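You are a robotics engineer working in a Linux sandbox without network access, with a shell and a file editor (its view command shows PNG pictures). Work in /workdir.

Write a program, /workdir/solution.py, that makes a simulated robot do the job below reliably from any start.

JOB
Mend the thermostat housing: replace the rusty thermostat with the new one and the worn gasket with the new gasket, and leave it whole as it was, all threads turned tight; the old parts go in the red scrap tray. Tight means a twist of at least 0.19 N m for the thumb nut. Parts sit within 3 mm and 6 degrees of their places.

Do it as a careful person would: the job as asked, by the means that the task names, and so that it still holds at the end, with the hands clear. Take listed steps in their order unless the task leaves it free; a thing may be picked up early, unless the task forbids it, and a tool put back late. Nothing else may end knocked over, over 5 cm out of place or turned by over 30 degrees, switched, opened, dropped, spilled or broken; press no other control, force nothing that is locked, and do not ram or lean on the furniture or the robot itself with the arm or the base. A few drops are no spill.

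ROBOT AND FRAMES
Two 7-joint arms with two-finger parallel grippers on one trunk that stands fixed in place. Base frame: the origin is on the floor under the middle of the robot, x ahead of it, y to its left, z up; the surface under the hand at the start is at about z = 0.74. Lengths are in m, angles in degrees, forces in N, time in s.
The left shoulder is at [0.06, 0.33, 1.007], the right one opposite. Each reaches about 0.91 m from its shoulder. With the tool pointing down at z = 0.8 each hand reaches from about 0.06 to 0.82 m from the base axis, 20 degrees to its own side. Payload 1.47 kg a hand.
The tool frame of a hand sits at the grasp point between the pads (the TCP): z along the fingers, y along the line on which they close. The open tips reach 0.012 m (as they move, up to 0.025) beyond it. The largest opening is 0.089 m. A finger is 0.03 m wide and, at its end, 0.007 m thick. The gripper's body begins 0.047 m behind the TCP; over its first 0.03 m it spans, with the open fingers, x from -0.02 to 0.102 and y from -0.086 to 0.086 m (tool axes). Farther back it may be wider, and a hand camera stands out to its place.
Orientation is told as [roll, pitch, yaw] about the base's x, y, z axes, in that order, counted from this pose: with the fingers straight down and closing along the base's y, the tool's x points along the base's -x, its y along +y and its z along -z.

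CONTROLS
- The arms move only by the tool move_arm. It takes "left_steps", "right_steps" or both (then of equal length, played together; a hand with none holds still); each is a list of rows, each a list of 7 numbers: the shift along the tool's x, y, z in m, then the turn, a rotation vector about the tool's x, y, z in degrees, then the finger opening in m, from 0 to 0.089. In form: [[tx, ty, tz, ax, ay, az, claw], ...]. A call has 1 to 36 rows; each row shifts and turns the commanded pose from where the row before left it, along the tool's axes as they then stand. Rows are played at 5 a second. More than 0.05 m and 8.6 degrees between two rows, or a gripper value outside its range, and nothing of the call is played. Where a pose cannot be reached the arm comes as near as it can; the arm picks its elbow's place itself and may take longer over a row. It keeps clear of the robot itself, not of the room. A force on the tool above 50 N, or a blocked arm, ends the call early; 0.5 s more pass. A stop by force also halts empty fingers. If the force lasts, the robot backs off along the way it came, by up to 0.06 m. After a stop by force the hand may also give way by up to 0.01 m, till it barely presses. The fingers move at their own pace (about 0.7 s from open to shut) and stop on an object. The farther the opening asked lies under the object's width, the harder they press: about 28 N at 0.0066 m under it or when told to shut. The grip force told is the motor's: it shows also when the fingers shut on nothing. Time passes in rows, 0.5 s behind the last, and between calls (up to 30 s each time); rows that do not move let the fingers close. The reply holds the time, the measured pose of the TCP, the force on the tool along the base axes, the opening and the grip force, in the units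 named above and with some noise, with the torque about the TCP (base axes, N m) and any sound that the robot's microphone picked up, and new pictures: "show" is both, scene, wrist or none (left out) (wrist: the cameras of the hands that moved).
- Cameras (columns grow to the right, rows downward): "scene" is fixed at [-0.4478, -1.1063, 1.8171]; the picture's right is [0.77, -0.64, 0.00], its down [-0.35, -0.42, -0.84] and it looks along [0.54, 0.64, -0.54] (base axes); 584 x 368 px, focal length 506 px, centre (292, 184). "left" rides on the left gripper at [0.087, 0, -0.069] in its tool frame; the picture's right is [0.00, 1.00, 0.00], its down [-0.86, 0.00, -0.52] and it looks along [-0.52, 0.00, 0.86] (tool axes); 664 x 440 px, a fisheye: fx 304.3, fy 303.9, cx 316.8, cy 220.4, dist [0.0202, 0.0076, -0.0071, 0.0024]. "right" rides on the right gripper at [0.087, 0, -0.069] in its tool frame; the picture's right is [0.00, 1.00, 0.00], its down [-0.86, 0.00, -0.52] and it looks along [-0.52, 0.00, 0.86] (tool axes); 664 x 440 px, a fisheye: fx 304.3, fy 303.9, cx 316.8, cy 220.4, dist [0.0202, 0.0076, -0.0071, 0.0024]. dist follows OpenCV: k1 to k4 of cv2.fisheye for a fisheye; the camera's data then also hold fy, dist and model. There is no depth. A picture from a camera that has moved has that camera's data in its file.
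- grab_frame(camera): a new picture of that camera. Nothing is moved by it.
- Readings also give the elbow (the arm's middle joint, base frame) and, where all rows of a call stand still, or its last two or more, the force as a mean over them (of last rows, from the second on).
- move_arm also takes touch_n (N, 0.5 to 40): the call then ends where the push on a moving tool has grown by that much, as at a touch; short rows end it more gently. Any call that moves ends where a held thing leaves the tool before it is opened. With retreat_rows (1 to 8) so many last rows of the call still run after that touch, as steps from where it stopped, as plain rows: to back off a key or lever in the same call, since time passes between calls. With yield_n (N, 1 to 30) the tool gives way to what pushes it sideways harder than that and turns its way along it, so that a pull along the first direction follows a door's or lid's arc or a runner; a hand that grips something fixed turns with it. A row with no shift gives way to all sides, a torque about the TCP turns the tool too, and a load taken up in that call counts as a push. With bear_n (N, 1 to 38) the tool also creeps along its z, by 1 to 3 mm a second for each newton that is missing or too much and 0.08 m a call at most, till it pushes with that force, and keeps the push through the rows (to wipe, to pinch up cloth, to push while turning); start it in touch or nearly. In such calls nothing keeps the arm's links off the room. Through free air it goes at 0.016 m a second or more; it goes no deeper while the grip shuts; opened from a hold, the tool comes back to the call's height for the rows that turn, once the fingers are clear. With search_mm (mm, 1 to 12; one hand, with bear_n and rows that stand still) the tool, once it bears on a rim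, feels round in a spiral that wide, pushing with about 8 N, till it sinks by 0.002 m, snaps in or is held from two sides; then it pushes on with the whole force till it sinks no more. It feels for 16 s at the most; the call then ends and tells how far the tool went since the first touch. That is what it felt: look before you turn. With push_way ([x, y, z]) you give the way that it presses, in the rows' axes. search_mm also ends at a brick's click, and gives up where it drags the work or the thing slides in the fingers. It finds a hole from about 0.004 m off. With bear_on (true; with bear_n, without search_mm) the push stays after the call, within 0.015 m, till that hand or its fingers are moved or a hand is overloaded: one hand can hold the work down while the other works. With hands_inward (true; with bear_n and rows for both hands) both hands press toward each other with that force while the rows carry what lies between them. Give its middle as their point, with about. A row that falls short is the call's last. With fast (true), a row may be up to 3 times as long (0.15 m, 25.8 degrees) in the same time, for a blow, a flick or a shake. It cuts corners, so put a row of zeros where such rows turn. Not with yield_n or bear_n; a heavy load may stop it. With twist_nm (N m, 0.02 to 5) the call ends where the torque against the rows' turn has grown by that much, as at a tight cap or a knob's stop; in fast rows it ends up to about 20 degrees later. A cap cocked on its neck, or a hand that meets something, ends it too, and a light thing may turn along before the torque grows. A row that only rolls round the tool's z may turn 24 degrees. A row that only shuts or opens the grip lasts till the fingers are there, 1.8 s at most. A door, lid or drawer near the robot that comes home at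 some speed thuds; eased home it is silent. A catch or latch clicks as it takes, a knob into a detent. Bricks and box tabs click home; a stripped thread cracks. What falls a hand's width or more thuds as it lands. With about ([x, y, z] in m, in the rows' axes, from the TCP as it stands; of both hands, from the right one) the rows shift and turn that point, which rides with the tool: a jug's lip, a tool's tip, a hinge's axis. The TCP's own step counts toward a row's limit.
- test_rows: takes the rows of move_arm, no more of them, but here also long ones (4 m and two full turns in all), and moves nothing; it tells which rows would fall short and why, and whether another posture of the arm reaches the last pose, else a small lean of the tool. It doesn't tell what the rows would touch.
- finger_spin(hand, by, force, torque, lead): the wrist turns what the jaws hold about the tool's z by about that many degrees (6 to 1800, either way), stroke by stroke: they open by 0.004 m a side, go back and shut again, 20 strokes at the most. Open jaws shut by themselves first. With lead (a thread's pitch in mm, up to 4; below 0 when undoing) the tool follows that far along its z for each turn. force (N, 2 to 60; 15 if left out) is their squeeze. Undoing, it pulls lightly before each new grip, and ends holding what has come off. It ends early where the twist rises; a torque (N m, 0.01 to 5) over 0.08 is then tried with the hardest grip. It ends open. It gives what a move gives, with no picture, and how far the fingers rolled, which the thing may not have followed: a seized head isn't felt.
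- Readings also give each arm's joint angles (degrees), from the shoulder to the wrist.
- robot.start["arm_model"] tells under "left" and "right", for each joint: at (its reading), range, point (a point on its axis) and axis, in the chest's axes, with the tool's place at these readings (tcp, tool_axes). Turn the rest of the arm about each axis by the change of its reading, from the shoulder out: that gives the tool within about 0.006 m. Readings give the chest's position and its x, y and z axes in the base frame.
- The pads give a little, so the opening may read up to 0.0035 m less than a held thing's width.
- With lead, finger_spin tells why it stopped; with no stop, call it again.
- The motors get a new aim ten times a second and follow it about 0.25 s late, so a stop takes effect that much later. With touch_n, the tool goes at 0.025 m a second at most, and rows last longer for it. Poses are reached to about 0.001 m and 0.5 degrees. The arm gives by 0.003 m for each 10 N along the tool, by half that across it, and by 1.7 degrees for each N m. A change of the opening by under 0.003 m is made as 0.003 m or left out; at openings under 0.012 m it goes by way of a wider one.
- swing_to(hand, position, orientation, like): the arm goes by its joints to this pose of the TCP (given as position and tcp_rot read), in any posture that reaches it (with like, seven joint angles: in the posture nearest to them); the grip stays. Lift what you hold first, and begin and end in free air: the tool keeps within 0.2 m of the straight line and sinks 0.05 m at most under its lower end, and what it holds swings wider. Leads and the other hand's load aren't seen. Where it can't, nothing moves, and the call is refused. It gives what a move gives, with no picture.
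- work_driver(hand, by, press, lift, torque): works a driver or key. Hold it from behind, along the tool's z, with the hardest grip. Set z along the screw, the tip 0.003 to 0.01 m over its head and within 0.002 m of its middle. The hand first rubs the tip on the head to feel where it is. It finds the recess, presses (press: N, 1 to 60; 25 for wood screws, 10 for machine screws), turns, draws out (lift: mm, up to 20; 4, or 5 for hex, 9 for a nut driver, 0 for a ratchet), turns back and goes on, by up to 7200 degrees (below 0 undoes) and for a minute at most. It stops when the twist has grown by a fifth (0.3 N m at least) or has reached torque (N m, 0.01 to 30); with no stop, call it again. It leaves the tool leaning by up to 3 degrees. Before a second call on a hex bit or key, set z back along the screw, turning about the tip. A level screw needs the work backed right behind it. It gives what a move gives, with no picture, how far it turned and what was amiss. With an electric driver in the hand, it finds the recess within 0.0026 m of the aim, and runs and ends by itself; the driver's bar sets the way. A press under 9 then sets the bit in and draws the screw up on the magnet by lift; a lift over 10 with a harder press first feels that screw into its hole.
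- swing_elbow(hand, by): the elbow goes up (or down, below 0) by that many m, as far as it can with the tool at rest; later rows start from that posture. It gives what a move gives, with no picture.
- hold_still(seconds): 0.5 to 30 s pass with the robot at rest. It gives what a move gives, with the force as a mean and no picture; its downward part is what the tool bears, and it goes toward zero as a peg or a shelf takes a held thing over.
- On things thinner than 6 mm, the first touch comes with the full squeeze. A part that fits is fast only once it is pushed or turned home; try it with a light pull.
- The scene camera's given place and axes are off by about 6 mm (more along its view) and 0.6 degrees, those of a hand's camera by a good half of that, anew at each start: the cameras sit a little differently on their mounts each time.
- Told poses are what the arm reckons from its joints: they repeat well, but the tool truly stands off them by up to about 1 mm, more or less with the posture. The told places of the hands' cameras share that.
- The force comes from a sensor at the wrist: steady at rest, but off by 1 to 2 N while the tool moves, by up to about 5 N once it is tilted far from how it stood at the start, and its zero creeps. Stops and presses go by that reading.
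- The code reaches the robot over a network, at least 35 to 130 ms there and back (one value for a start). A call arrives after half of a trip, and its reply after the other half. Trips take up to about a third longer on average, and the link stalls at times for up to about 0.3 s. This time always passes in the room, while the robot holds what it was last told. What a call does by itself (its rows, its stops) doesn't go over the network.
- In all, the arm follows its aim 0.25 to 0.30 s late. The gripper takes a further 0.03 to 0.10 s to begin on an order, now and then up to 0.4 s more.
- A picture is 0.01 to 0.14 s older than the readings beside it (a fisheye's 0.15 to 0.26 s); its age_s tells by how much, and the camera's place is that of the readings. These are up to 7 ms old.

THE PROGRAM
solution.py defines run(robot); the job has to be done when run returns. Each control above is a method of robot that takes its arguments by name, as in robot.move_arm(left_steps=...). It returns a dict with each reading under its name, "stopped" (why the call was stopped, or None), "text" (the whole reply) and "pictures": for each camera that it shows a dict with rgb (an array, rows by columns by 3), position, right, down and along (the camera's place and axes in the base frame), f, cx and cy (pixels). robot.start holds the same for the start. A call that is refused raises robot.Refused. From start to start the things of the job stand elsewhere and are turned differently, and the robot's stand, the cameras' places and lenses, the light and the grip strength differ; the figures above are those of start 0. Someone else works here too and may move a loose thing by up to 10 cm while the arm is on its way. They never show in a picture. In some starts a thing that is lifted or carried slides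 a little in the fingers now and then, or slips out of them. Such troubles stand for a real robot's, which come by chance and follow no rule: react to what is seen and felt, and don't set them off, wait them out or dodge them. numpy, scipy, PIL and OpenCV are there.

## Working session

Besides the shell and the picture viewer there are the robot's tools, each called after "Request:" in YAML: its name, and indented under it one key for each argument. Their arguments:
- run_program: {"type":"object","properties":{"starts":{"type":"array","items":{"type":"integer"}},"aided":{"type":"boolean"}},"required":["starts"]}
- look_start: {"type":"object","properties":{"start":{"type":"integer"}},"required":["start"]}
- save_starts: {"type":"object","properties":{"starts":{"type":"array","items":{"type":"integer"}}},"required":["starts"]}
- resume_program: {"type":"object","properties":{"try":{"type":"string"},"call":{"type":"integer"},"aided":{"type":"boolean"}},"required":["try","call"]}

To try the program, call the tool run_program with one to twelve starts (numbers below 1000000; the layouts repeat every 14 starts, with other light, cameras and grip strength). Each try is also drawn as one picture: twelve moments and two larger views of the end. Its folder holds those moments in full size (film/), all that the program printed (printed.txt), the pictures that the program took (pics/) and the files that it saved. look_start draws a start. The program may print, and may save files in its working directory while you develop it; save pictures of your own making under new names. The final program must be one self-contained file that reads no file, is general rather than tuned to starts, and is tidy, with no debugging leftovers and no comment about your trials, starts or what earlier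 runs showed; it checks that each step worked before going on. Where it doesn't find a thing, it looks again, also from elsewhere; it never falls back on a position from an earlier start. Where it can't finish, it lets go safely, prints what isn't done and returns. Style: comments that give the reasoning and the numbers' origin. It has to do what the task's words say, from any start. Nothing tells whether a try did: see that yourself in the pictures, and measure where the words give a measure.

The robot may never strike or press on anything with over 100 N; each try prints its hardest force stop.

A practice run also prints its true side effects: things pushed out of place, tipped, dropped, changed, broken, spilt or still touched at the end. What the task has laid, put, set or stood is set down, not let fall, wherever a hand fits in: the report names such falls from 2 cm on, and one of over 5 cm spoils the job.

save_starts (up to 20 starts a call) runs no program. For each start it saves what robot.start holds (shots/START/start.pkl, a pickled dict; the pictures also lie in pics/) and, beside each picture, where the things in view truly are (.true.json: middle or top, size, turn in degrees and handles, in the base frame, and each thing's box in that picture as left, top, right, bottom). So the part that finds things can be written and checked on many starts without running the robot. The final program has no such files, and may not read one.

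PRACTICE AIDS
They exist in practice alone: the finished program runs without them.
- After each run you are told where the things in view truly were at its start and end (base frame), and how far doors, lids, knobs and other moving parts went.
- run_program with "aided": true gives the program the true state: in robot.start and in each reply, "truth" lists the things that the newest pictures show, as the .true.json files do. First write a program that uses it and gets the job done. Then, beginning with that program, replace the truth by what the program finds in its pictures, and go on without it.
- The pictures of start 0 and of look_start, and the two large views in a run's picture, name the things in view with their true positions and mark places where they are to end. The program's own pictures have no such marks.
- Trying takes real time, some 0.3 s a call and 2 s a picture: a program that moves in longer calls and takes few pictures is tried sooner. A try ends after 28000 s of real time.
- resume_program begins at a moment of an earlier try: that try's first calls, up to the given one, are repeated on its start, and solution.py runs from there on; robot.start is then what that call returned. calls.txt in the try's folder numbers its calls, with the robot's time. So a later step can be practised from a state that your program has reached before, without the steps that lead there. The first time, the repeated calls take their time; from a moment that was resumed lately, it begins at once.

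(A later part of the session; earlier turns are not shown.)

```bash
cd /workdir/dev; cat src/00_head* src/10_shapes* src/15_models* src/17_gripper*
```

```text
from collections import namedtuple
from contextlib import suppress
from functools import lru_cache, partial
from itertools import islice

import cv2
import numpy as np
from scipy.spatial import ConvexHull
from scipy.spatial.transform import Rotation

MM = 0.001
BENCH = 0.74  # height of the bench top, from the job's description
X, Y, Z = np.eye(3)


class Trouble(Exception):
    """A step that could not be done; the text says why."""


class Mishap(Trouble):
    """A step that went wrong in a way that another try may mend."""


# ---------------------------------------------------------------------------
# Poses: 4 x 4 matrices, lengths in m, angles in degrees
# ---------------------------------------------------------------------------

def unit(v):
    return v / (np.linalg.norm(v, axis=-1, keepdims=True) + 1e-12)


def turn(vector):
    return Rotation.from_rotvec(vector, degrees=True).as_matrix()


def turn_vector(matrix):
    return Rotation.from_matrix(matrix).as_rotvec(degrees=True)


def pose(place=(0, 0, 0), axes=None):
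    result = np.eye(4)
    result[:3, 3] = place
    if axes is not None:
        result[:3, :3] = axes
    return result


def inverse(frame):
    return pose(-frame[:3, :3].T @ frame[:3, 3], frame[:3, :3].T)


def carry_points(frame, points):
    return points @ frame[:3, :3].T + frame[:3, 3]


def shifted(frame, by):
    return pose(frame[:3, 3] + by, frame[:3, :3])


def angle_between(a, b):
    return np.degrees(np.arctan2(np.linalg.norm(np.cross(a, b)), np.dot(a, b)))


def swing_between(a, b):
    """The rotation vector of the shortest turn that takes direction a to b."""
    return unit(np.cross(a, b)) * angle_between(a, b)


def nudged(frame, change, about):
    """frame shifted by change[:3] and turned by change[3:], along and about the axes of `about`."""
    return about @ pose(change[:3], turn(change[3:])) @ inverse(about) @ frame


def spun(yaw, place=(0, 0, 0)):
    return pose(place, turn(Z * yaw))


def apart(frame, other):
    """How far two poses differ, in m and in degrees."""
    return np.linalg.norm((frame - other)[:3, 3]), np.linalg.norm(turn_vector(frame[:3, :3].T @ other[:3, :3]))


def tilt_of(frame):
    return angle_between(frame[:3, 2], Z)


def low_side(frame):
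    """Toward which side a pose is tilted, as a yaw in its own axes."""
    return np.degrees(np.arctan2(-frame[2, 1], -frame[2, 0]))


# ---------------------------------------------------------------------------
# Shapes: every thing is a few convex pieces, given in mm
# ---------------------------------------------------------------------------

def ring(radius, x=0.0, y=0.0, corners=32):
    a = np.arange(corners) * 2 * np.pi / corners
    return np.column_stack([x + radius * np.cos(a), y + radius * np.sin(a)])


def level(outline, z):
    return np.column_stack([outline, np.full(len(outline), z)])


def prism(outline, low, high):
    return np.vstack([level(outline, low), level(outline, high)])


def box(xs, ys, zs):
    return np.array([(x, y, z) for x in xs for y in ys for z in zs], float)


def rounded(half_x, half_y, radius):
    return np.vstack([ring(radius, sx * (half_x - radius), sy * (half_y - radius), 16)
                      for sx in (-1, 1) for sy in (-1, 1)])


class Piece:
    """The convex hull of some points, less round holes (x, y, radius) along z.

    A piece without a colour is only roughly known: it hides things and is kept
    clear of, but its edges are not looked for."""

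    def __init__(self, points, colour=None, holes=()):
        self.points = np.asarray(points, float) * MM
        self.colour = colour
        self.holes = np.array(holes, float).reshape(-1, 3) * MM
        self.hull = ConvexHull(self.points)
        self.planes = np.unique(self.hull.equations.round(7), axis=0)
        self.middle = (self.points.min(0) + self.points.max(0)) / 2
        self.radius = np.linalg.norm(self.points - self.middle, axis=1).max()

    def gap(self, points):
        """How far points lie outside (never overrated); below 0 inside."""
        return (points @ self.planes[:, :3].T + self.planes[:, 3]).max(1)

    def hides(self, points, eye):
        """Which of the points this piece covers as seen from eye."""
        ray = eye - points
        near = np.linalg.norm(np.cross(unit(ray), self.middle - points), axis=1) < self.radius
        start, ray = points[near], ray[near]
        # 0.1 mm of slack keeps a point on the surface from hiding itself.
        depth = start @ self.planes[:, :3].T + self.planes[:, 3] + 0.1 * MM
        rate = ray @ self.planes[:, :3].T
        reach = -depth / np.where(np.abs(rate) < 1e-12, 1e-12, rate)
        enter = np.where(rate <= -1e-12, reach, 0).max(1, initial=0)
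        leave = np.where(rate > -1e-12, reach, 1).min(1, initial=1)
        hit = enter < leave
        for x, y, radius in self.holes:
            ends = [start[:, :2] + t[:, None] * ray[:, :2] - (x, y) for t in (enter, leave)]
            hit &= np.maximum(*(np.linalg.norm(e, axis=1) for e in ends)) > radius + 0.1 * MM
        near[near] = hit
        return near

    def edges(self, step):
        """Rows of: point on an edge, its direction, the normals of its two faces, length."""
        rows = []
        normals = self.hull.equations[:, :3]
        for face, neighbours in enumerate(self.hull.neighbors):
            for corner, other in enumerate(neighbours):
                if other > face and normals[face] @ normals[other] < 0.9999:
                    a, b = self.points[np.delete(self.hull.simplices[face], corner)]
                    length = np.linalg.norm(b - a)
                    count = max(1, round(length / step))
                    rows += [[*(a + (b - a) * (k + 0.5) / count), *unit(b - a),
                              *normals[face], *normals[other], length / count] for k in range(count)]
        for x, y, radius in self.holes:
            count = max(16, round(2 * np.pi * radius / step))
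            for out in level(ring(1, corners=count), 0):
                for z, side in ((self.points[:, 2].min(), -1), (self.points[:, 2].max(), 1)):
                    rows.append([*((x, y, z) + radius * out), *np.cross(Z, out),
                                 *(side * Z), *-out, 2 * np.pi * radius / count])
        return np.array(rows)


# Edge points that a camera sees, in the thing's frame. out points across the
# edge, away from the thing; rim marks the edges with background behind them.
Edges = namedtuple("Edges", "point out length colour rim")


def pick_edges(edges, which):
    return Edges(*(field[which] for field in edges))


class Shape:
    def __init__(self, pieces, step=2.5, creases=True):
        self.pieces, self.creases = pieces, creases
        self.points = np.vstack([piece.points for piece in pieces])
        self.middle = (self.points.min(0) + self.points.max(0)) / 2
        self.radius = np.linalg.norm(self.points - self.middle, axis=1).max()
        self.wire = np.vstack([self.points] + [piece.edges(6 * MM)[:, :3] for piece in pieces])
        rows, colours = [np.zeros((0, 13))], []
        for piece in pieces:
            if piece.colour:
                found = piece.edges(step * MM)
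                # Where pieces of one colour join there is no edge to be seen.
                for other in pieces:
                    if other is not piece and other.colour == piece.colour:
                        found = found[other.gap(found[:, :3]) > 0.05 * MM]
                rows.append(found)
                colours += [piece.colour] * len(found)
        self.rows, self.colours = np.vstack(rows), np.array(colours)

    def gap(self, points):
        """How near the nearest of the points comes; more than 3 cm is told as 3 cm."""
        near = points[np.linalg.norm(points - self.middle, axis=1) < self.radius + 0.03]
        return min(piece.gap(near).min(initial=0.03) for piece in self.pieces)

    def hides(self, points, eye):
        return np.any([piece.hides(points, eye) for piece in self.pieces], axis=0)

    def seen_from(self, eye):
        point, along, one, two = (self.rows[:, k:k + 3] for k in (0, 3, 6, 9))
        sight = eye - point
        facing = [(normal * sight).sum(1) > 0 for normal in (one, two)]
        rim = facing[0] != facing[1]
        # Faces that meet at over 30 degrees make a crease; the rest are facets of a curve.
        shown = rim | (facing[0] & facing[1] & ((one * two).sum(1) < 0.87) & self.creases)
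        shown[shown] = ~self.hides(point[shown], eye)
        out = unit(np.cross(along, sight))
        out *= np.where((out * (one + two)).sum(1) < 0, -1, 1)[:, None]
        length = self.rows[:, 12] * np.linalg.norm(np.cross(along, unit(sight)), axis=1)
        return pick_edges(Edges(point, out, length, self.colours, rim), shown)


def clearance(shape, frame, others):
    """The least gap to others, a list of (shape, frame). Where convex pieces meet, an edge of one enters the other."""
    gaps = [0.03]
    for other, where in others:
        into = inverse(where) @ frame
        if np.linalg.norm(carry_points(into, shape.middle) - other.middle) < shape.radius + other.radius + 0.03:
            gaps += [other.gap(carry_points(into, shape.wire)), shape.gap(carry_points(inverse(into), other.wire))]
    return min(gaps)


# The sizes below were measured in pictures of the hand cameras. The housing's
# origin is on the bench under its bore, a part's in the middle of its underside;
# in place, all have the housing's axes: studs along y, spout toward x.
STUD = 54


def flange(inset=0.0):
    return np.vstack([ring(38 - inset, corners=48), ring(15 - inset, 0, STUD), ring(15 - inset, 0, -STUD)])


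def lathe(*steps):
    return np.vstack([level(ring(radius, corners=48), z) for radius, z in steps])


def pipe(radius, stations, colour):
    """A bent pipe through stations (x, z, lean from upright)."""
    circles = [level(ring(radius), 0) @ turn(Y * lean).T + (x, 0, z) for x, z, lean in stations]
    return [Piece(np.vstack(pair), colour) for pair in zip(circles, circles[1:])]


def gasket_shape(colour):
    holes = [(0, STUD, 5), (0, -STUD, 5), (0, 0, 25.3)]
    return Shape([Piece(prism(flange(0.4), 0, 3.6), colour, holes)]
                 + [Piece(box((s * near, s * 55.6), (-8.7, 8.7), (0, high)), colour)
                    for s in (-1, 1) for near, high in ((30, 3.6), (47.2, 11.3))])


def thermostat_shape(metal, dome):
    return Shape([Piece(lathe((26.1, 26.4), (26.9, 27.8), (26.1, 29.2)), metal),
                  Piece(lathe((17.1, 29.2), (13, 32.5), (7, 34.5)), dome),
                  Piece(np.vstack([box((-6, 6), (-21, 21), (29.3,)), box((-6, 6), (-11, 11), (46.4,))]), metal),
                  Piece(prism(np.vstack([ring(14), [(x, y) for x in (-15.7, 15.7) for y in (-5, 5)]]), 3.3, 26.4), metal),
                  Piece(prism(ring(6.5, corners=16), 0, 3.3), dome)], step=1.5)


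HOUSING = Shape(
    [Piece(prism(rounded(62.2, 105.2, 8.8), 0, 7.1), "black"),
     Piece(prism(flange(), 52, 63.2), "grey", [(0, 0, 28)]),
     Piece(prism(ring(34), 7, 60)),
     Piece(box((-5, 5), (-64, 64), (7, 52))),
     Piece(box((-65, 65), (-12, 12), (18, 42)))]
    + [Piece(prism(ring(3.7, 0, y, 16), 63.2, 86), "grey") for y in (-STUD, STUD)]
    + [Piece(prism(ring(10, x, y, 12), 7, 15)) for x in (-48, 48) for y in (-91, 91)], step=3)
OUTLET = Shape([Piece(prism(flange(), 0.5, 8.7), "grey", [(0, STUD, 4.9), (0, -STUD, 4.9)]),
                Piece(lathe((29.2, 8.7), (29.2, 17), (27, 25), (17, 33)))]
               + pipe(17, [(0, 25, 0), (0, 47, 0), (3, 53.8, 47), (34.5, 83, 47)], "grey"))
NUT = Shape([Piece(prism(ring(9), 0, 20.8), "brass"), Piece(prism(ring(12.8), 20.8, 30.5), "black")], step=1.5)
TRAY = Shape([Piece(np.vstack([level(rounded(107, 72, 12), 0), level(rounded(110, 75, 12), 23)]), "red")], step=8)
TRAY_WALLS = Shape([Piece(box((s * 107, s * 110), (-75, 75), (0, 24))) for s in (-1, 1)]
                   + [Piece(box((-110, 110), (s * 72, s * 75), (0, 24))) for s in (-1, 1)])
# The leaflet is a tent card that leans back; its origin is the middle of its front edge.
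LEAFLET = Shape([Piece(np.vstack([box((0, 187), (-210, 210), (4,)), box((146,), (-210, 210), (262,))]),
                       "grey")], step=10)


def finger_tip(opening):
    """How far the tips reach beyond the TCP: 12 mm when open, 25 mm when shut, along an arc."""
    return np.interp(opening, (0, 0.02, 0.035, 0.06, 0.075, 0.089), (0.025, 0.025, 0.024, 0.0205, 0.017, 0.012))


def finger_boxes(opening):
    """Corners of the fingers and their links in the tool frame."""
    tip, half = finger_tip(opening) / MM, opening / 2 / MM
    # From the tip back: half width, thickness, and the stretch that has them.
    stretches = ((15, 7, 0, 18), (15, 11, 18, 38), (19, 19, 38, 55), (19, 34, 55, 72))
    return [box((-x, x), (side * half, side * (half + thick)), (tip - near, tip - far)) * MM
            for side in (-1, 1) for x, thick, near, far in stretches]


# Behind the fingers, as one hand's camera sees the other hand: the body, the finger links,
# a box on its back, the camera on its stalk, and the wrist with its bulge to any side.
BODY = Shape([Piece(np.vstack([box((-22, 28), (-52, 52), (-45,)), box((-37, 37), (-52, 52), (-150,))])),
              Piece(box((-14, 14), (-88, 88), (-47, -92))),
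              Piece(box((-58, -30), (-20, 20), (-78, -122))),
              Piece(np.vstack([box((70, 104), (-20, 20), (-50, -98)), box((35,), (-6, 6), (-128,))])),
              Piece(np.vstack([level(ring(55, corners=12), -150), prism(ring(115, corners=12), -270, -220),
                               level(ring(55, corners=12), -300)]))])


@lru_cache
def gripper(opening):
    return Shape([Piece(corners / MM) for corners in finger_boxes(opening)] + BODY.pieces)


def open_fingers():
    """The outline of the wide open fingers: blade, pad, and the links that hide the rest."""
    pieces = []
    for s in (-1, 1):
        pieces += [Piece(box((-16.06, 16.06), (s * 45, s * 51.35), (10, -26)), "black"),
                   Piece(box((-13.77, 13.77), (s * 44, s * 45), (10.55, -26)), "black"),
                   Piece(box((-20, 20), (s * 50, s * 64), (-4, -60))),
                   Piece(box((-20, 20), (s * 43, s * 64), (-23, -60)))]
    return Shape(pieces, step=1, creases=False)


FINGERS = open_fingers()
```

```bash
cd /workdir/dev; cat src/20_view* src/25_fit*
```

```text
# ---------------------------------------------------------------------------
# Pictures
# ---------------------------------------------------------------------------

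def ramp(value, low, high):
    return np.clip((value - low) / (high - low), 0, 1)


def sample(image, pixels):
    """The image's values at pixels (any shape, last axis column and row)."""
    flat = pixels.reshape(-1, 2).astype(np.float32)
    grid = np.resize(flat, (len(flat) // 1024 + 1, 1024, 2))
    values = cv2.remap(image, grid, None, cv2.INTER_LINEAR, borderMode=cv2.BORDER_REPLICATE)
    return values.reshape(-1, *image.shape[2:])[:len(flat)].reshape(pixels.shape[:-1] + image.shape[2:])


class Mount:
    """How a camera sits on its mount, as a correction to its told pose."""

    def __init__(self, picture, tool):
        self.place = carry_points(inverse(tool), np.array(picture["position"]))
        self.change = np.zeros(6)


class View:
    """A picture of a hand's camera."""

    def __init__(self, picture, mount, tool, opening):
        self.picture, self.mount, self.tool = picture, mount, tool
        axes = np.array([picture["right"], picture["down"], picture["along"]], float).T
        # The place is reckoned from the TCP's reading, as that is what moves are aimed by.
        self.told = pose(carry_points(tool, mount.place), Rotation.from_matrix(axes).as_matrix())
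        self.rgb = cv2.GaussianBlur(picture["rgb"].astype(np.float32), (0, 0), 0.8)
        self.clear = self.find_clear(opening)
        self.colours = self.find_colours()
        # Square roots of brightness: the grain is then about as strong in dark as in light.
        self.tone = np.sqrt(self.rgb)
        # Without the display gamma of 2.2, blur leaves an edge in its place.
        self.light = cv2.GaussianBlur(picture["rgb"].astype(np.float32) ** 2.2, (0, 0), 0.6)

    def camera(self):
        return nudged(self.told, self.mount.change, self.told)

    def project(self, points):
        """Pixels of points of the base frame, by OpenCV's fisheye model."""
        x, y, z = np.moveaxis(carry_points(inverse(self.camera()), points), -1, 0)
        radius = np.hypot(x, y) + 1e-12
        angle = np.arctan2(radius, z)
        k, square = self.picture["dist"], np.minimum(angle, 1.3) ** 2
        bent = angle * (1 + square * (k[0] + square * (k[1] + square * (k[2] + square * k[3])))) / radius
        return np.stack([self.picture["cx"] + self.picture["f"] * bent * x,
                         self.picture["cy"] + self.picture["fy"] * bent * y], -1)

    def pixel_size(self, point):
        return np.linalg.norm(point - self.told[:3, 3]) / self.picture["f"]

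    def find_clear(self, opening):
        """1 where neither the lens's black rim nor the gripper is in the picture."""
        rows, columns = self.rgb.shape[:2]
        clear = np.zeros((rows, columns), np.float32)
        cv2.circle(clear, (round(self.picture["cx"]), round(self.picture["cy"])), round(1.08 * self.picture["f"]), 1, -1)
        clear[:3], clear[-50:], clear[:, :3], clear[:, -3:] = 0, 0, 0, 0
        for corners in [] if opening is None else finger_boxes(opening):
            pixels = self.project(carry_points(self.tool, corners)).round().astype(np.int32)
            cv2.fillConvexPoly(clear, cv2.convexHull(pixels), 0)
        return cv2.erode(clear, np.ones((9, 9)))

    def find_colours(self):
        """For each colour, a map of how much the pixels look like it (0 to 1).

        Light and colour cast differ between cameras, so all is judged against the
        green of the bench, which fills most of any picture. Logarithms of ratios
        stay the same in a shadow; the 10 added tames the grain of dark pixels."""
        red, green, blue = np.moveaxis(np.log(self.rgb + 10), -1, 0)
        warm, cold, light = red - green, blue - green, (red + green + blue) / 3
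        bench = (self.clear > 0) & (warm + cold < -0.25) & (cold < 0.1) & (warm < 0)
        if not bench.any():
            raise Trouble("the bench is not in the picture")
        for _ in range(2):
            middle = [np.median(channel[bench]) for channel in (warm, cold, light)]
            bench = (self.clear > 0) & (np.hypot(warm - middle[0], cold - middle[1]) < 0.12)
        warm, cold, light = warm - middle[0], cold - middle[1], light - middle[2]
        # Measured (warm, cold): grey things (0.18, 0.16), the new gasket (-0.23, 0.52),
        # the tray (1.1, 0.1), brass (0.45, -0.45), wood (0.4, -0.16), rust (0.3 to 0.55, 0).
        thing = np.maximum(ramp(np.hypot(warm, cold), 0.10, 0.20), ramp(-light, 0.8, 1.1))
        grey = thing * ramp(np.hypot(warm - 0.18, cold - 0.16), 0.24, 0.14)
        red = ramp(warm, 0.7, 0.95)
        return {"bench": 1 - thing, "ground": np.maximum(1 - thing, red), "grey": grey, "red": red,
                "black": grey * ramp(light, 0.0, -0.3),
                "blue": ramp(cold - warm, 0.25, 0.55),
                "brass": ramp(-cold, 0.15, 0.35),
                "rust": thing * (1 - red) * ramp(warm - cold, 0.1, 0.25) * ramp(light, 0.0, -0.3)}


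# ---------------------------------------------------------------------------
# Finding a shape in pictures
# ---------------------------------------------------------------------------

RANDOM = np.random.default_rng(0)


def spread_of(across, up, tilt, yaw):
    """How far off a pose may be (mm, mm, degrees, degrees), as three shifts and three turns."""
    return np.array([across * MM, across * MM, up * MM, tilt, tilt, yaw]) + 1e-9


def hidden(points, view, covers):
    """Which points lie behind one of covers, a list of (shape, frame)."""
    result = np.zeros(len(points), bool)
    for shape, frame in covers:
        back = inverse(frame)
        result |= shape.hides(carry_points(back, points), carry_points(back, view.camera()[:3, 3]))
    return result


def visible_edges(shape, frame, view, covers=(), most=400):
    edges = shape.seen_from(carry_points(inverse(frame), view.camera()[:3, 3]))
    shown = np.flatnonzero(~hidden(carry_points(frame, edges.point), view, covers))
    return pick_edges(edges, RANDOM.permutation(shown)[:most])


def likeness(view, edges, frames, across):
    """For each of frames, how well the picture shows the edges there (at best near 1).

    It compares the places that lie `across` to either side of each edge: the inner
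    one should have the piece's colour, the outer one not, and at least they should
    differ. Each colour counts alike, so that a small brass sleeve is missed as much
    as a big black head."""
    if not len(edges.point):
        return np.zeros(len(frames))
    step = max(across, 1.5 * view.pixel_size(carry_points(frames[0], edges.point[0])))
    inner, outer = (view.project((edges.point + side * step * edges.out) @ frames[:, :3, :3].transpose(0, 2, 1)
                                 + frames[:, None, :3, 3]) for side in (-1, 1))
    weight = sample(view.clear, (inner + outer) / 2) * edges.length
    differ = ramp(np.linalg.norm(sample(view.tone, inner) - sample(view.tone, outer), axis=-1), 0.3, 2)

    def mean(values, which):
        # What is mostly out of sight counts for less.
        return (values * weight[:, which]).sum(1) / np.maximum(weight[:, which].sum(1), 0.5 * edges.length[which].sum())

    scores = []
    for colour in sorted(set(edges.colour[edges.rim])):
        which = edges.rim & (edges.colour == colour)
        inside, outside = (sample(view.colours[colour], pixels[:, which]) for pixels in (inner, outer))
        scores.append(mean(inside * (1 - outside), which))
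    return 0.7 * np.mean(scores or [0], axis=0) + 0.3 * mean(differ, slice(None))


def scan(shape, colour, rests, view, xs, ys, covers=(), most=4):
    """The likeliest poses of a shape within the ranges xs and ys, by trying a whole grid.

    rests are the poses that it may have at the origin of the bench."""
    step = shape.radius / 7
    spots = np.stack(np.meshgrid(np.arange(*xs, step), np.arange(*ys, step), [BENCH]), -1).reshape(-1, 3)
    height = Z * np.mean([carry_points(rest, shape.middle)[2] for rest in rests])

    def share(name, middles, probes):
        pixels = view.project(middles[:, None] + level(probes, 0) * shape.radius)
        return (sample(view.colours[name], pixels) * sample(view.clear, pixels)).mean(1)

    # Only spots are tried that show the colour and have some bench or tray round them,
    # or lie on something low, such as the housing's base.
    spots = spots[share(colour, spots + height, np.vstack([ring(0.25, corners=5), ring(0.55, corners=9)])) > 0.1]
    spots = spots[(share("ground", spots, ring(1.15, corners=12)) > 0.2) | hidden(spots, view, covers)]
    spots = spots[~hidden(spots + height, view, covers)]
    # Within a tile the shape is seen from much the same side, so its edges are worked out once.
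    tiles = np.floor(spots[:, :2] / max(0.15, 2 * shape.radius)) @ (1, 1000)
    found = []
    for tile in np.unique(tiles):
        for rest in rests:
            frames = np.tile(rest, ((tiles == tile).sum(), 1, 1))
            frames[:, :3, 3] += spots[tiles == tile]
            edges = visible_edges(shape, frames[len(frames) // 2], view, most=80)
            score = likeness(view, edges, frames, 0.6 * step)
            found += [(score[k], frames[k]) for k in np.argsort(-score)[:3]]
    best = []
    for _, frame in sorted(found, key=lambda pair: -pair[0]):
        gaps = [np.linalg.norm(carry_points(frame - other, shape.points), axis=1).mean() for other in best]
        if len(best) < most and min(gaps, default=1) > 0.4 * shape.radius:
            best.append(frame)
    return best


def settle(shape, frame, views, spread, covers=(), about=None, rounds=10):
    """The pose near frame that looks best, by a random search that narrows down.

    The spread counts in the axes of `about`, or else in the base's at the shape's middle."""
    about = pose(carry_points(frame, shape.middle)) if about is None else about
    edges = [visible_edges(shape, frame, view, covers, 160) for view in views]
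    middle, scatter = np.zeros(6), np.eye(6)
    for _ in range(rounds):
        tries = RANDOM.multivariate_normal(middle, scatter, 200)
        tries[0] = middle
        changes = tries * spread
        frames = np.tile(np.eye(4), (len(tries), 1, 1))
        frames[:, :3, :3] = turn(changes[:, 3:])
        frames[:, :3, 3] = changes[:, :3]
        frames = about @ frames @ inverse(about) @ frame
        across = min(np.std(changes[:, :3], axis=0).max() / 2, shape.radius / 12)
        score = np.mean([likeness(v, e, frames, across) for v, e in zip(views, edges)], axis=0)
        best = tries[np.argsort(0.003 * (tries ** 2).sum(1) - score)[:20]]
        middle, scatter = best.mean(0), 0.3 * scatter + np.cov(best.T)
    return nudged(frame, middle * spread, about)


Match = namedtuple("Match", "point pixel normal weight length")


def match_edges(shape, frame, view, covers, reach):
    """Look up to reach pixels to both sides of each edge for the true one."""
    edges = visible_edges(shape, frame, view, covers)
    pixels = view.project(carry_points(frame, edges.point))
    normal = view.project(carry_points(frame, edges.point + 0.2 * MM * edges.out)) - pixels
    length = edges.length * np.linalg.norm(normal, axis=1) / (0.2 * MM)
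    normal = unit(normal)
    offsets = np.arange(-reach - 1, reach + 1.1, 0.5)
    line = pixels[:, None] + offsets[:, None] * normal[:, None]
    tangent = normal[:, None, ::-1] * (1, -1)
    profile = np.mean([sample(view.light, line + k * tangent) for k in (-1, 0, 1)], axis=0)
    # Scaled so that a step counts as it would in view.tone.
    profile *= 0.23 * (profile.mean(1, keepdims=True) + 1) ** -0.77
    slope = np.linalg.norm(profile[:, 2:] - profile[:, :-2], axis=2)
    offsets, rows = offsets[2:-2], np.arange(len(pixels))
    peaks = slope[:, 1:-1] * (slope[:, 1:-1] >= np.maximum(slope[:, :-2], slope[:, 2:]))
    # Of two edges, the nearer is taken unless the other is much sharper.
    at = np.argmax(np.sqrt(peaks) * np.exp(-(offsets / reach) ** 2), axis=1)
    before, top, after = (slope[rows, at + k] for k in range(3))
    offset = offsets[at] + 0.25 * np.clip((after - before) / (2 * top - before - after + 1e-6), -1, 1)
    found = pixels + offset[:, None] * normal
    # A crease within 4 pixels of a rim would be mistaken for it.
    to_rim = pixels[:, None] - pixels[edges.rim]
    crowded = (np.abs((to_rim * normal[:, None]).sum(2)) < 4) & (np.linalg.norm(to_rim, axis=2) < 7)
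    usable = np.minimum(length, 6) * (sample(view.clear, found) > 0.99) * (edges.rim | ~crowded.any(1))
    return Match(edges.point, found, normal, usable * ramp(peaks[rows, at], 0.15, 0.6), usable)


# The score (0 to 1) is the geometric mean of the likeness and of the share of the
# edges that lie within a pixel of a true one.
Fit = namedtuple("Fit", "frame score")
# The cameras are off by a good half of 6 mm and 0.6 degrees, more along their view.
MOUNT_SPREAD = spread_of(2, 5, 0.25, 0.25)


def refine(shape, frame, views, spread, covers=(), about=None, reaches=(3, 2, 1.5), finger_views=()):
    """Fit the edges to a fraction of a pixel.

    With finger_views, pictures of the open fingers, the camera's mount is fitted too."""
    about = pose(carry_points(frame, shape.middle)) if about is None else about
    mount = finger_views[0].mount if finger_views else None
    unknown = np.concatenate([np.zeros(6), mount.change / MOUNT_SPREAD if mount else []])

    def sightings(values):
        if mount:
            mount.change = values[6:] * MOUNT_SPREAD
        where = nudged(frame, values[:6] * spread, about)
        return [(shape, where, view, covers) for view in views] + [(FINGERS, v.tool, v, ()) for v in finger_views]

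    def misses(values):
        return np.concatenate([((view.project(carry_points(where, match.point)) - match.pixel) * match.normal).sum(1)
                               for (_, where, view, _), match in zip(sightings(values), matches)])

    for reach in reaches:
        matches = [match_edges(*sighting, reach) for sighting in sightings(unknown)]
        weight = np.concatenate([match.weight for match in matches])
        miss = misses(unknown)
        rates = np.array([(misses(unknown + nudge) - miss) / 0.001 for nudge in 0.001 * np.eye(len(unknown))]).T
        step = np.zeros(len(unknown))
        for _ in range(4):
            # Neighbouring errors are alike, so 20 pixels of edge count as one measurement
            # good to 0.3 pixels. A stray match counts less the farther off it is.
            trust = weight / 20 / 0.3 ** 2 / (1 + ((miss + rates @ step) / (0.5 * reach)) ** 2) ** 2
            step = -np.linalg.solve((rates.T * trust) @ rates + np.eye(len(step)), (rates.T * trust) @ miss + unknown)
        unknown = unknown + step
    quality = (weight * (np.abs(misses(unknown)) < 1)).sum() / (sum(match.length.sum() for match in matches) + 20)
    fitted = nudged(frame, unknown[:6] * spread, about)
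    alike = [likeness(view, visible_edges(shape, fitted, view, covers), fitted[None], MM)[0] for view in views]
    return Fit(fitted, np.sqrt(quality * max(alike, default=0)))


def align_camera(view):
    """Correct a camera's mount by where it shows its own open fingers."""
    view.mount.change = np.zeros(6)
    seen = settle(FINGERS, view.tool, [view], spread_of(4, 6, 0, 0), about=view.tool, rounds=14)
    view.mount.change[:3] = view.told[:3, :3].T @ (view.tool - seen)[:3, 3]
    refine(FINGERS, view.tool, [], spread_of(0, 0, 0, 0), reaches=(4, 3, 2, 1.5), finger_views=[view])
```

```bash
cd /workdir/dev; cat src/30_hand* src/35_parts*
```

```text
# ---------------------------------------------------------------------------
# The arms
# ---------------------------------------------------------------------------

DOWN = np.diag([-1.0, 1.0, -1.0])  # the tool's axes at roll, pitch and yaw 0
WIDE, SHUT = 0.089, 0.0
STILL = np.zeros(6)


def tool_down(place, yaw):
    return pose(place, turn(Z * yaw) @ DOWN)


def backed(tool, by):
    return shifted(tool, -by * tool[:3, 2])


def lifted(tool, by):
    """The tool moved as straight up as it can go along its pads."""
    return shifted(tool, by * unit(Z - tool[2, 1] * tool[:3, 1]))


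class Arm:
    """The joints of one arm, from robot.start["arm_model"]."""

    def __init__(self, start, name):
        model = start["arm_model"][name]
        self.side = 1 if name == "left" else -1
        chest = pose(start["chest position"], np.array(start["chest axes"]).T)
        self.at, self.range = np.array(model["at"]), np.array(model["range"])
        self.points = carry_points(chest, np.array(model["point"]))
        self.axes = unit(np.array(model["axis"]) @ chest[:3, :3].T)
        self.home = chest @ pose(model["tcp"], Rotation.from_matrix(np.array(model["tool_axes"]).T).as_matrix())
        self.shoulder = self.points[0]

    def chain(self, joints):
        """The tool's pose at these joint angles, and each joint's point and axis."""
        moved, points, axes = np.eye(4), [], []
        for point, axis, spin in zip(self.points, self.axes, turn(self.axes * (joints - self.at)[:, None])):
            points.append(carry_points(moved, point))
            axes.append(moved[:3, :3] @ axis)
            moved = moved @ pose(point - spin @ point, spin)
        return moved @ self.home, np.array(points), np.array(axes)

    def posture(self, tool, spare=1):
        """Joint angles for a tool pose with the elbow up, or None if out of reach.

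        The third joint sets the elbow. It is turned aside only where the last joint
        would otherwise stand at its stop. Plans keep some reach to spare, as things
        turn out to be a little off; the move itself (spare 0) may use it up."""
        out = tool[:3, 3] - 0.247 * tool[:3, 2] - self.shoulder  # the wrist is 0.247 m behind the TCP
        if not 0.27 + 0.03 * spare < np.linalg.norm(out) < 0.73:
            return None
        heading = np.degrees(np.arctan2(out[1], out[0]))
        wound = np.degrees(np.arctan2(-out @ tool[:3, 1], -out @ tool[:3, 0])) % 360 - 180
        free = [0, 1, 3, 4, 5, 6]
        for elbow in (0, 25, -25):
            joints = np.array([-self.side * heading, 20, elbow, 90, 0, 70, self.side * wound])
            for _ in range(15):
                now, points, axes = self.chain(joints)
                miss = np.r_[tool[:3, 3] - now[:3, 3], np.radians(turn_vector(tool[:3, :3] @ now[:3, :3].T))]
                if np.abs(miss).max() < 1e-4:
                    break
                rates = np.hstack([np.cross(axes, now[:3, 3] - points), axes])[free].T
                step = np.degrees(np.linalg.lstsq(rates, miss, rcond=None)[0])
                joints[free] += step / max(1, np.abs(step).max() / 25)
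            else:
                return None
            joints[6] = (joints[6] + 180) % 360 - 180
            # The elbow is straight near 25 degrees and the wrist at 0: both are stayed away from.
            if joints[3] < 34 + 5 * spare or joints[5] < 7 + 8 * spare:
                return None
            if np.all((joints > self.range[:, 0] + 4) & (joints < self.range[:, 1] - 4)):
                return joints
        return None

    def roll_room(self, joints, way):
        """How far the tool can roll (way 1 screws in, -1 out) till the last joint is 17 degrees off its stop."""
        if joints is None:
            return -np.inf
        tool, _, axes = self.chain(joints)
        return self.range[6, 1] - 17 - way * np.sign(axes[6] @ tool[:3, 2]) * joints[6]


class Hand:
    """One arm in motion. It keeps track of the commanded pose, from which all rows count."""

    def __init__(self, robot, name, readings):
        self.robot, self.name, self.readings = robot, name, readings
        self.arm = Arm(robot.start, name)
        self.mount = Mount(robot.start["pictures"][name], self.tool())
        self.aim = self.tool()
        self.opening = WIDE
        self.part = self.grip = self.held = None  # what it holds, how, and its pose in the tool's frame
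        self.housing = None  # where this arm reckons the housing to be; the arms differ by up to 1 mm

    def read(self, what):
        return np.array(self.readings[f"{self.name}_{what}"], float)

    def tool(self):
        axes = Rotation.from_euler("xyz", self.read("tcp_rot"), degrees=True).as_matrix()
        return pose(self.read("position"), axes @ DOWN)

    def call(self, control, **options):
        """Any control; True if it was stopped early. It keeps up with where a held part is."""
        try:
            reply = getattr(self.robot, control)(**options)
        except self.robot.Refused as refusal:
            self.aim = self.tool()
            raise Mishap(f"a move was refused ({refusal})") from None
        self.readings.update(reply)
        if reply["stopped"]:
            self.aim = self.tool()
        if self.part:
            self.part.frame = self.tool() @ self.held
            if not self.gripping():
                part, self.part, self.aim = self.part, None, self.tool()
                part.lose()
                raise Mishap("it slipped out of the fingers")
        return bool(reply["stopped"])

    def gripping(self):
        """The pads give by up to 3.5 mm; empty jaws go on to the opening asked."""
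        return abs(self.read("width") - self.grip.width) < 5 * MM

    def play(self, rows, **options):
        """Play rows (shift, turn and, if it differs from the present one, opening); True if stopped early."""
        steps = [[float(value) for value in (*row, self.opening)[:7]] for row in rows]
        for first in range(0, len(steps), 36):
            for row in steps[first:first + 36]:
                self.aim = self.aim @ pose(row[:3], turn(row[3:6]))
            if self.call("move_arm", **{f"{self.name}_steps": steps[first:first + 36]}, **options):
                return True
        return False

    def set_opening(self, opening):
        if opening != self.opening:
            self.opening = opening
            self.play([STILL])

    def rows_to(self, goal, step=0.02):
        change = inverse(self.aim) @ goal
        shift, spin = change[:3, 3], turn_vector(change[:3, :3])
        count = max(1, int(np.ceil(max(np.linalg.norm(shift) / step, np.linalg.norm(spin) / 8))))
        return [(*(turn(-spin * k / count) @ shift / count), *(spin / count)) for k in range(count)]

    def go(self, goal):
        if self.play(self.rows_to(goal)):
            raise Mishap("the hand met something")

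    def feel(self, by, step, touch):
        """Shift in rows of `step` until the push has grown by `touch` N; True at a touch."""
        return self.play(self.rows_to(shifted(self.aim, by), step), touch_n=touch)

    def slide(self, by):
        """Feel along the fingers, if at all; True at a touch."""
        return by != 0 and self.feel(by * self.aim[:3, 2], 3 * MM, 5)

    def home_in(self, goal):
        """Take out the last millimetre. The joints stick and slip, so 70 % is corrected at a time."""
        self.play(self.rows_to(goal) + [STILL])
        for _ in range(3):
            tool = self.tool()
            miss, spin = (goal - tool)[:3, 3], turn_vector(goal[:3, :3] @ tool[:3, :3].T)
            if np.linalg.norm(miss[:2]) < 0.3 * MM and np.linalg.norm(spin) < 0.3:
                break
            self.play(self.rows_to(nudged(self.aim, 0.7 * np.r_[miss, spin], pose(tool[:3, 3]))) + [STILL])

    def swing(self, goal, joints):
        angles = Rotation.from_matrix(goal[:3, :3] @ DOWN).as_euler("xyz", degrees=True)
        stopped = self.call("swing_to", hand=self.name, position=goal[:3, 3].tolist(),
                            orientation=angles.tolist(), like=joints.tolist())
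        if stopped:
            raise Mishap("the arm was stopped on its way")
        self.aim = goal

    def roll_room(self, way):
        return self.arm.roll_room(self.read("joint angles"), way)

    def look(self):
        """A picture. It is up to 0.26 s old, so the arm first gets time to come to rest."""
        self.play([STILL], show="wrist")
        return self.view(self.read("width"))

    def view(self, opening):
        return View(self.readings["pictures"][self.name], self.mount, self.tool(), opening)


def roll_rows(angle, pitch=0.0):
    """Rows that roll the tool, at most 24 degrees each, and follow a thread."""
    count = max(1, int(np.ceil(abs(angle) / 24)))
    return [(0, 0, pitch * angle / count / 360, 0, 0, angle / count)] * count


# ---------------------------------------------------------------------------
# The things of the job
# ---------------------------------------------------------------------------

HOVER = 0.055  # the hand looks from this far off; a carried part then clears the clutter


class Grip:
    """A way to hold a part: the pads press at a point of it, `depth` beyond the TCP (all in mm).

    Leaning (about the closing line) and rolling (across it) make the arm reach farther.
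    A rolled part swings flat against the pads as it is lifted. Only a square grip
    is used to fit a part into the housing."""

    porch = 0.0  # the last stretch of the fingers' way in, which is along their length
    give = 8 * MM  # how much higher the pads may sit and still hold

    def __init__(self, point, yaw, depth, width, opening, lean=0, roll=0, aside=0):
        self.width, self.opening, self.square = width * MM, opening * MM, lean == roll == 0
        flat = turn(Z * yaw) @ DOWN @ turn(Y * lean)
        self.flat, self.rolled = (pose((point - axes @ (aside, 0, depth)) * MM, axes) for axes in (flat, flat @ turn(X * roll)))

    def poses(self, part, frame):
        """The tool's pose to take a part at frame, and the part's pose in the hand after that.

        The lowest corner of a finger stays 1.8 mm over what the part rests on."""
        corners = carry_points(frame @ self.rolled, np.vstack(finger_boxes(self.opening)))
        lift = Z * np.clip(max(part.underside(frame), BENCH) + 1.8 * MM - corners[:, 2].min(), 0, self.give)
        return shifted(frame @ self.rolled, lift), inverse(shifted(frame @ self.flat, lift)) @ frame

    def hover(self, tool):
        return lifted(backed(tool, self.porch), HOVER)


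class Pinch(Grip):
    """A random grip on a handle: from any side, with any spot of the pads' first centimetre."""

    porch, give = 0.03, MM

    def __init__(self, point, line, width):
        self.width, self.opening, self.square = width * MM, (width + 10) * MM, False
        axes = turn(swing_between(Y, line)) @ turn(Y * RANDOM.uniform(0, 360)) @ turn(Z * RANDOM.choice((0, 180)))
        spot = (RANDOM.uniform(-9, 9), 0, finger_tip(self.opening) / MM - RANDOM.uniform(5, 11))
        self.flat = self.rolled = pose((point - axes @ spot) * MM, axes)


class Thing:
    """Something to be found on the bench.

    Turns about z in steps of `period` degrees leave it as it was. A search tries
    yaws in steps of `stride` and accepts a fit that scores at least `bar`."""

    beyond = 0.15  # it is looked for from this x on

    def __init__(self, name, shape, colour, period, stride, spread, bar, body=None):
        self.name, self.shape, self.colour, self.spread, self.bar = name, shape, colour, spread, bar
        self.body = body or shape
        self.turns = [spun(yaw) for yaw in range(0, 360, period)]
        self.rests = [spun(yaw) for yaw in range(0, period, stride)]
        self.frame = None  # its pose, as long as that is known
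        self.last = None  # the place where it was known to be before

    def lose(self):
        self.frame, self.last = None, self.frame[:3, 3]

    def middle(self):
        return carry_points(self.frame, self.shape.middle)

    def underside(self, frame):
        return carry_points(frame, self.shape.points)[:, 2].min()

    def alike(self, frame):
        return [frame @ spin for spin in self.turns]


def fallen(frame):
    """Up to 30 degrees a part only leans on something; let go, it would stand again."""
    return tilt_of(frame) > 30


class Part(Thing):
    """A thing that the hands move.

    seat    its pose in the housing's frame
    mouth   how far over the seat it first needs to be on the mark
    grips   ways to hold it while it stands, the best first
    waist   where to hold it when it has fallen: point, depth, width and opening as in Grip
    facets  the waist can be gripped at yaws of this many degrees apart
    lying   how it comes to rest when it falls, as (tilt, low side)
    stages  the tilts at which it can be let go on its way back to standing
    handles all else that the pads can press on, as (point, closing line, width)"""

    facets = 1

    def resting(self, tilt, side):
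        """Its pose when it rests at the origin with that tilt."""
        axes = turn(Y * tilt) @ turn(-Z * side)
        return pose((*-(axes @ self.shape.middle)[:2], -(self.shape.points @ axes[2]).min()), axes)

    def attitude(self):
        """Its pose when it rests at the origin, tilted about as it is now."""
        tilt = min([0] + [tilt for tilt, _ in self.lying], key=lambda tilt: abs(tilt - tilt_of(self.frame)))
        return self.resting(tilt, low_side(self.frame)) if tilt else np.eye(4)

    def fallen_rests(self):
        return [spun(yaw) @ self.resting(*way) for way in self.lying for yaw in range(0, 360, 20)]

    def hinge_side(self, frame):
        return self.facets * round(low_side(frame) / self.facets)

    def grips_at(self, frame, square):
        """A fallen part is gripped on a level line, about which it can be turned up.

        The hand best leans 30 degrees toward its top, which leaves room for that turn."""
        if not fallen(frame):
            return [grip for grip in self.grips if grip.square or not square]
        point, *sizes = self.waist
        return [Grip(point, self.hinge_side(frame) + 90 + 90 * side, *sizes, side * (tilt_of(frame) - lean))
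                for lean in (30, 20, 40, 10, 50, 0, -15, -30) for side in (-1, 1) if not square]

    def pinches(self):
        """Some 3000 ways to get at it where it lies awkwardly, those from straight above first."""
        grips = [Pinch(*handle) for handle in self.handles for _ in range(3000 // len(self.handles) // len(self.turns))]
        return sorted(grips, key=lambda grip: min((frame @ grip.flat)[2, 2] for frame in self.alike(self.frame)))


class Nut(Part):
    mouth = 8 * MM
    grips = [Grip((0, 0, 27), 0, 16, 25.7, 34, lean) for lean in (0, 20, -20)]
    waist, lying, stages = ((0, 0, 25.6), 18, 25.7, 40), [(80, 0), (180, 0)], (0, 80, 120)
    handles = [((0, 0, 25.6), Y, 25.7), ((0, 0, 0), Y, 18), ((0, 0, 15), Z, 30.5)]  # its head, its sleeve, its ends

    def __init__(self, side):
        super().__init__(f"{'left' if side > 0 else 'right'} thumb nut", NUT, "black", 15, 15,
                         spread_of(2, 0.3, 0, 0), 0.58)
        self.seat = pose(np.array([0, side * STUD, 78]) * MM)


class Outlet(Part):
    seat, mouth = pose(Z * 68 * MM), 18 * MM
    grips = [Grip((3, 0, 50), yaw, 15, 33.9, 52, lean) for lean in (0, 20, -20) for yaw in (0, 180)]
    # The pipe's bend leaves only its flanks to the pads.
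    waist, facets = ((3, 0, 50), 15, 33.9, 52), 180
    lying, stages = [(87, 23), (87, -23), (117, 160), (117, -160)], (0, 20)
    # Its neck, the ears of its flange, and two places all round its spout.
    handles = [((3, 0, 50), Y, 33.9)] + [((0, y, 4.6), Z, 8.2) for y in (-56, 56)]
    handles += [(point, turn(Y * 47) @ turn(Z * yaw) @ X, 34) for point in ((17, 0, 67), (26, 0, 75)) for yaw in range(0, 180, 30)]

    def __init__(self):
        super().__init__("water outlet", OUTLET, "grey", 360, 10, spread_of(4, 0.3, 0, 5), 0.48)


class Gasket(Part):
    seat, mouth = pose(Z * 64 * MM), 22 * MM
    # It is held by a tab, best with the camera over the ring, which the fingers would else hide.
    # Leaning fingers take the tab with their lower corner, which would otherwise meet the bench.
    grips = [Grip((-51.5, 0, 6), yaw, 20, 17.8, 30, lean, roll, -9 * np.sign(lean))
             for roll in (0, 10, -10) for lean in (0, 12, -12, 24, -24, 36, -36) for yaw in (180, 0) if yaw or lean]
    # Far off, with its tabs to the sides, a tab is taken the thin way, over the 3.6 mm thick ring.
    grips += [Grip((-51.4, 0, 5.2 + abs(lean) / 15), yaw, 25, 8.4, 22, lean, 0, -11 * np.sign(lean))
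              for lean in (24, -24, 36, -36, 48, -48) for yaw in (90, 270)]
    waist, facets = ((-51.5, 0, 6), 20, 17.8, 30), 360
    lying, stages = [(180, 0)], (0, 55, 70)
    # A tab at its top, at its foot and the thin way, and an ear by its faces.
    handles = [((-51.5, 0, 11), Y, 17.8), ((-51.5, 0, 1), Y, 17.8), ((-51.4, 0, 12), X, 8.4), ((0, 60, 1.8), Z, 3.6)]

    def __init__(self, name, colour):
        super().__init__(name, gasket_shape(colour), colour, 180, 10, spread_of(5, 6, 8, 6), 0.5)
        # It often lies with one side on something else.
        self.rests = [shifted(rest, Z * 6 * MM) for rest in self.rests]


class Thermostat(Part):
    seat, mouth = pose(Z * 34.5 * MM), 4 * MM
    # It is held by its bridge, with the lower corners of the fingers just over the dome.
    grips = [Grip((0, 0, max(35, 33.5 + abs(lean) / 4)), 90, 25, 11.9, 30, lean)
             for lean in (0, 10, -10, 20, -20, 30, -30, 40, -40, 50, -50, 58, -58)]
    # Far off, it is taken by the rim of its disc, which lets the hand lean any way.
    grips += [Grip((0, 0, 27.8), yaw, 12, 53.8, 70, lean) for lean in (35, -35, 48, -48, 58, -58) for yaw in range(0, 180, 20)]
    waist, stages = ((0, 0, 27.8), 12, 53.8, 70), (0, 59, 129)
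    lying = [(tilt, side) for tilt in (59, 129) for side in (0, 45, 90, 135)] + [(180, 0)]
    # Its bridge, and all round its body and the rim of its disc.
    handles = [((0, 0, 43), X, 11.9)] + [((0, 0, z), turn(Z * yaw) @ X, width)
                                         for z, width in ((6, 29.5), (27.8, 53.8)) for yaw in range(0, 180, 30)]

    def __init__(self, name, metal, dome):
        super().__init__(name, thermostat_shape(metal, dome), dome, 180, 30, spread_of(3, 0.3, 0, 20), 0.55)
```

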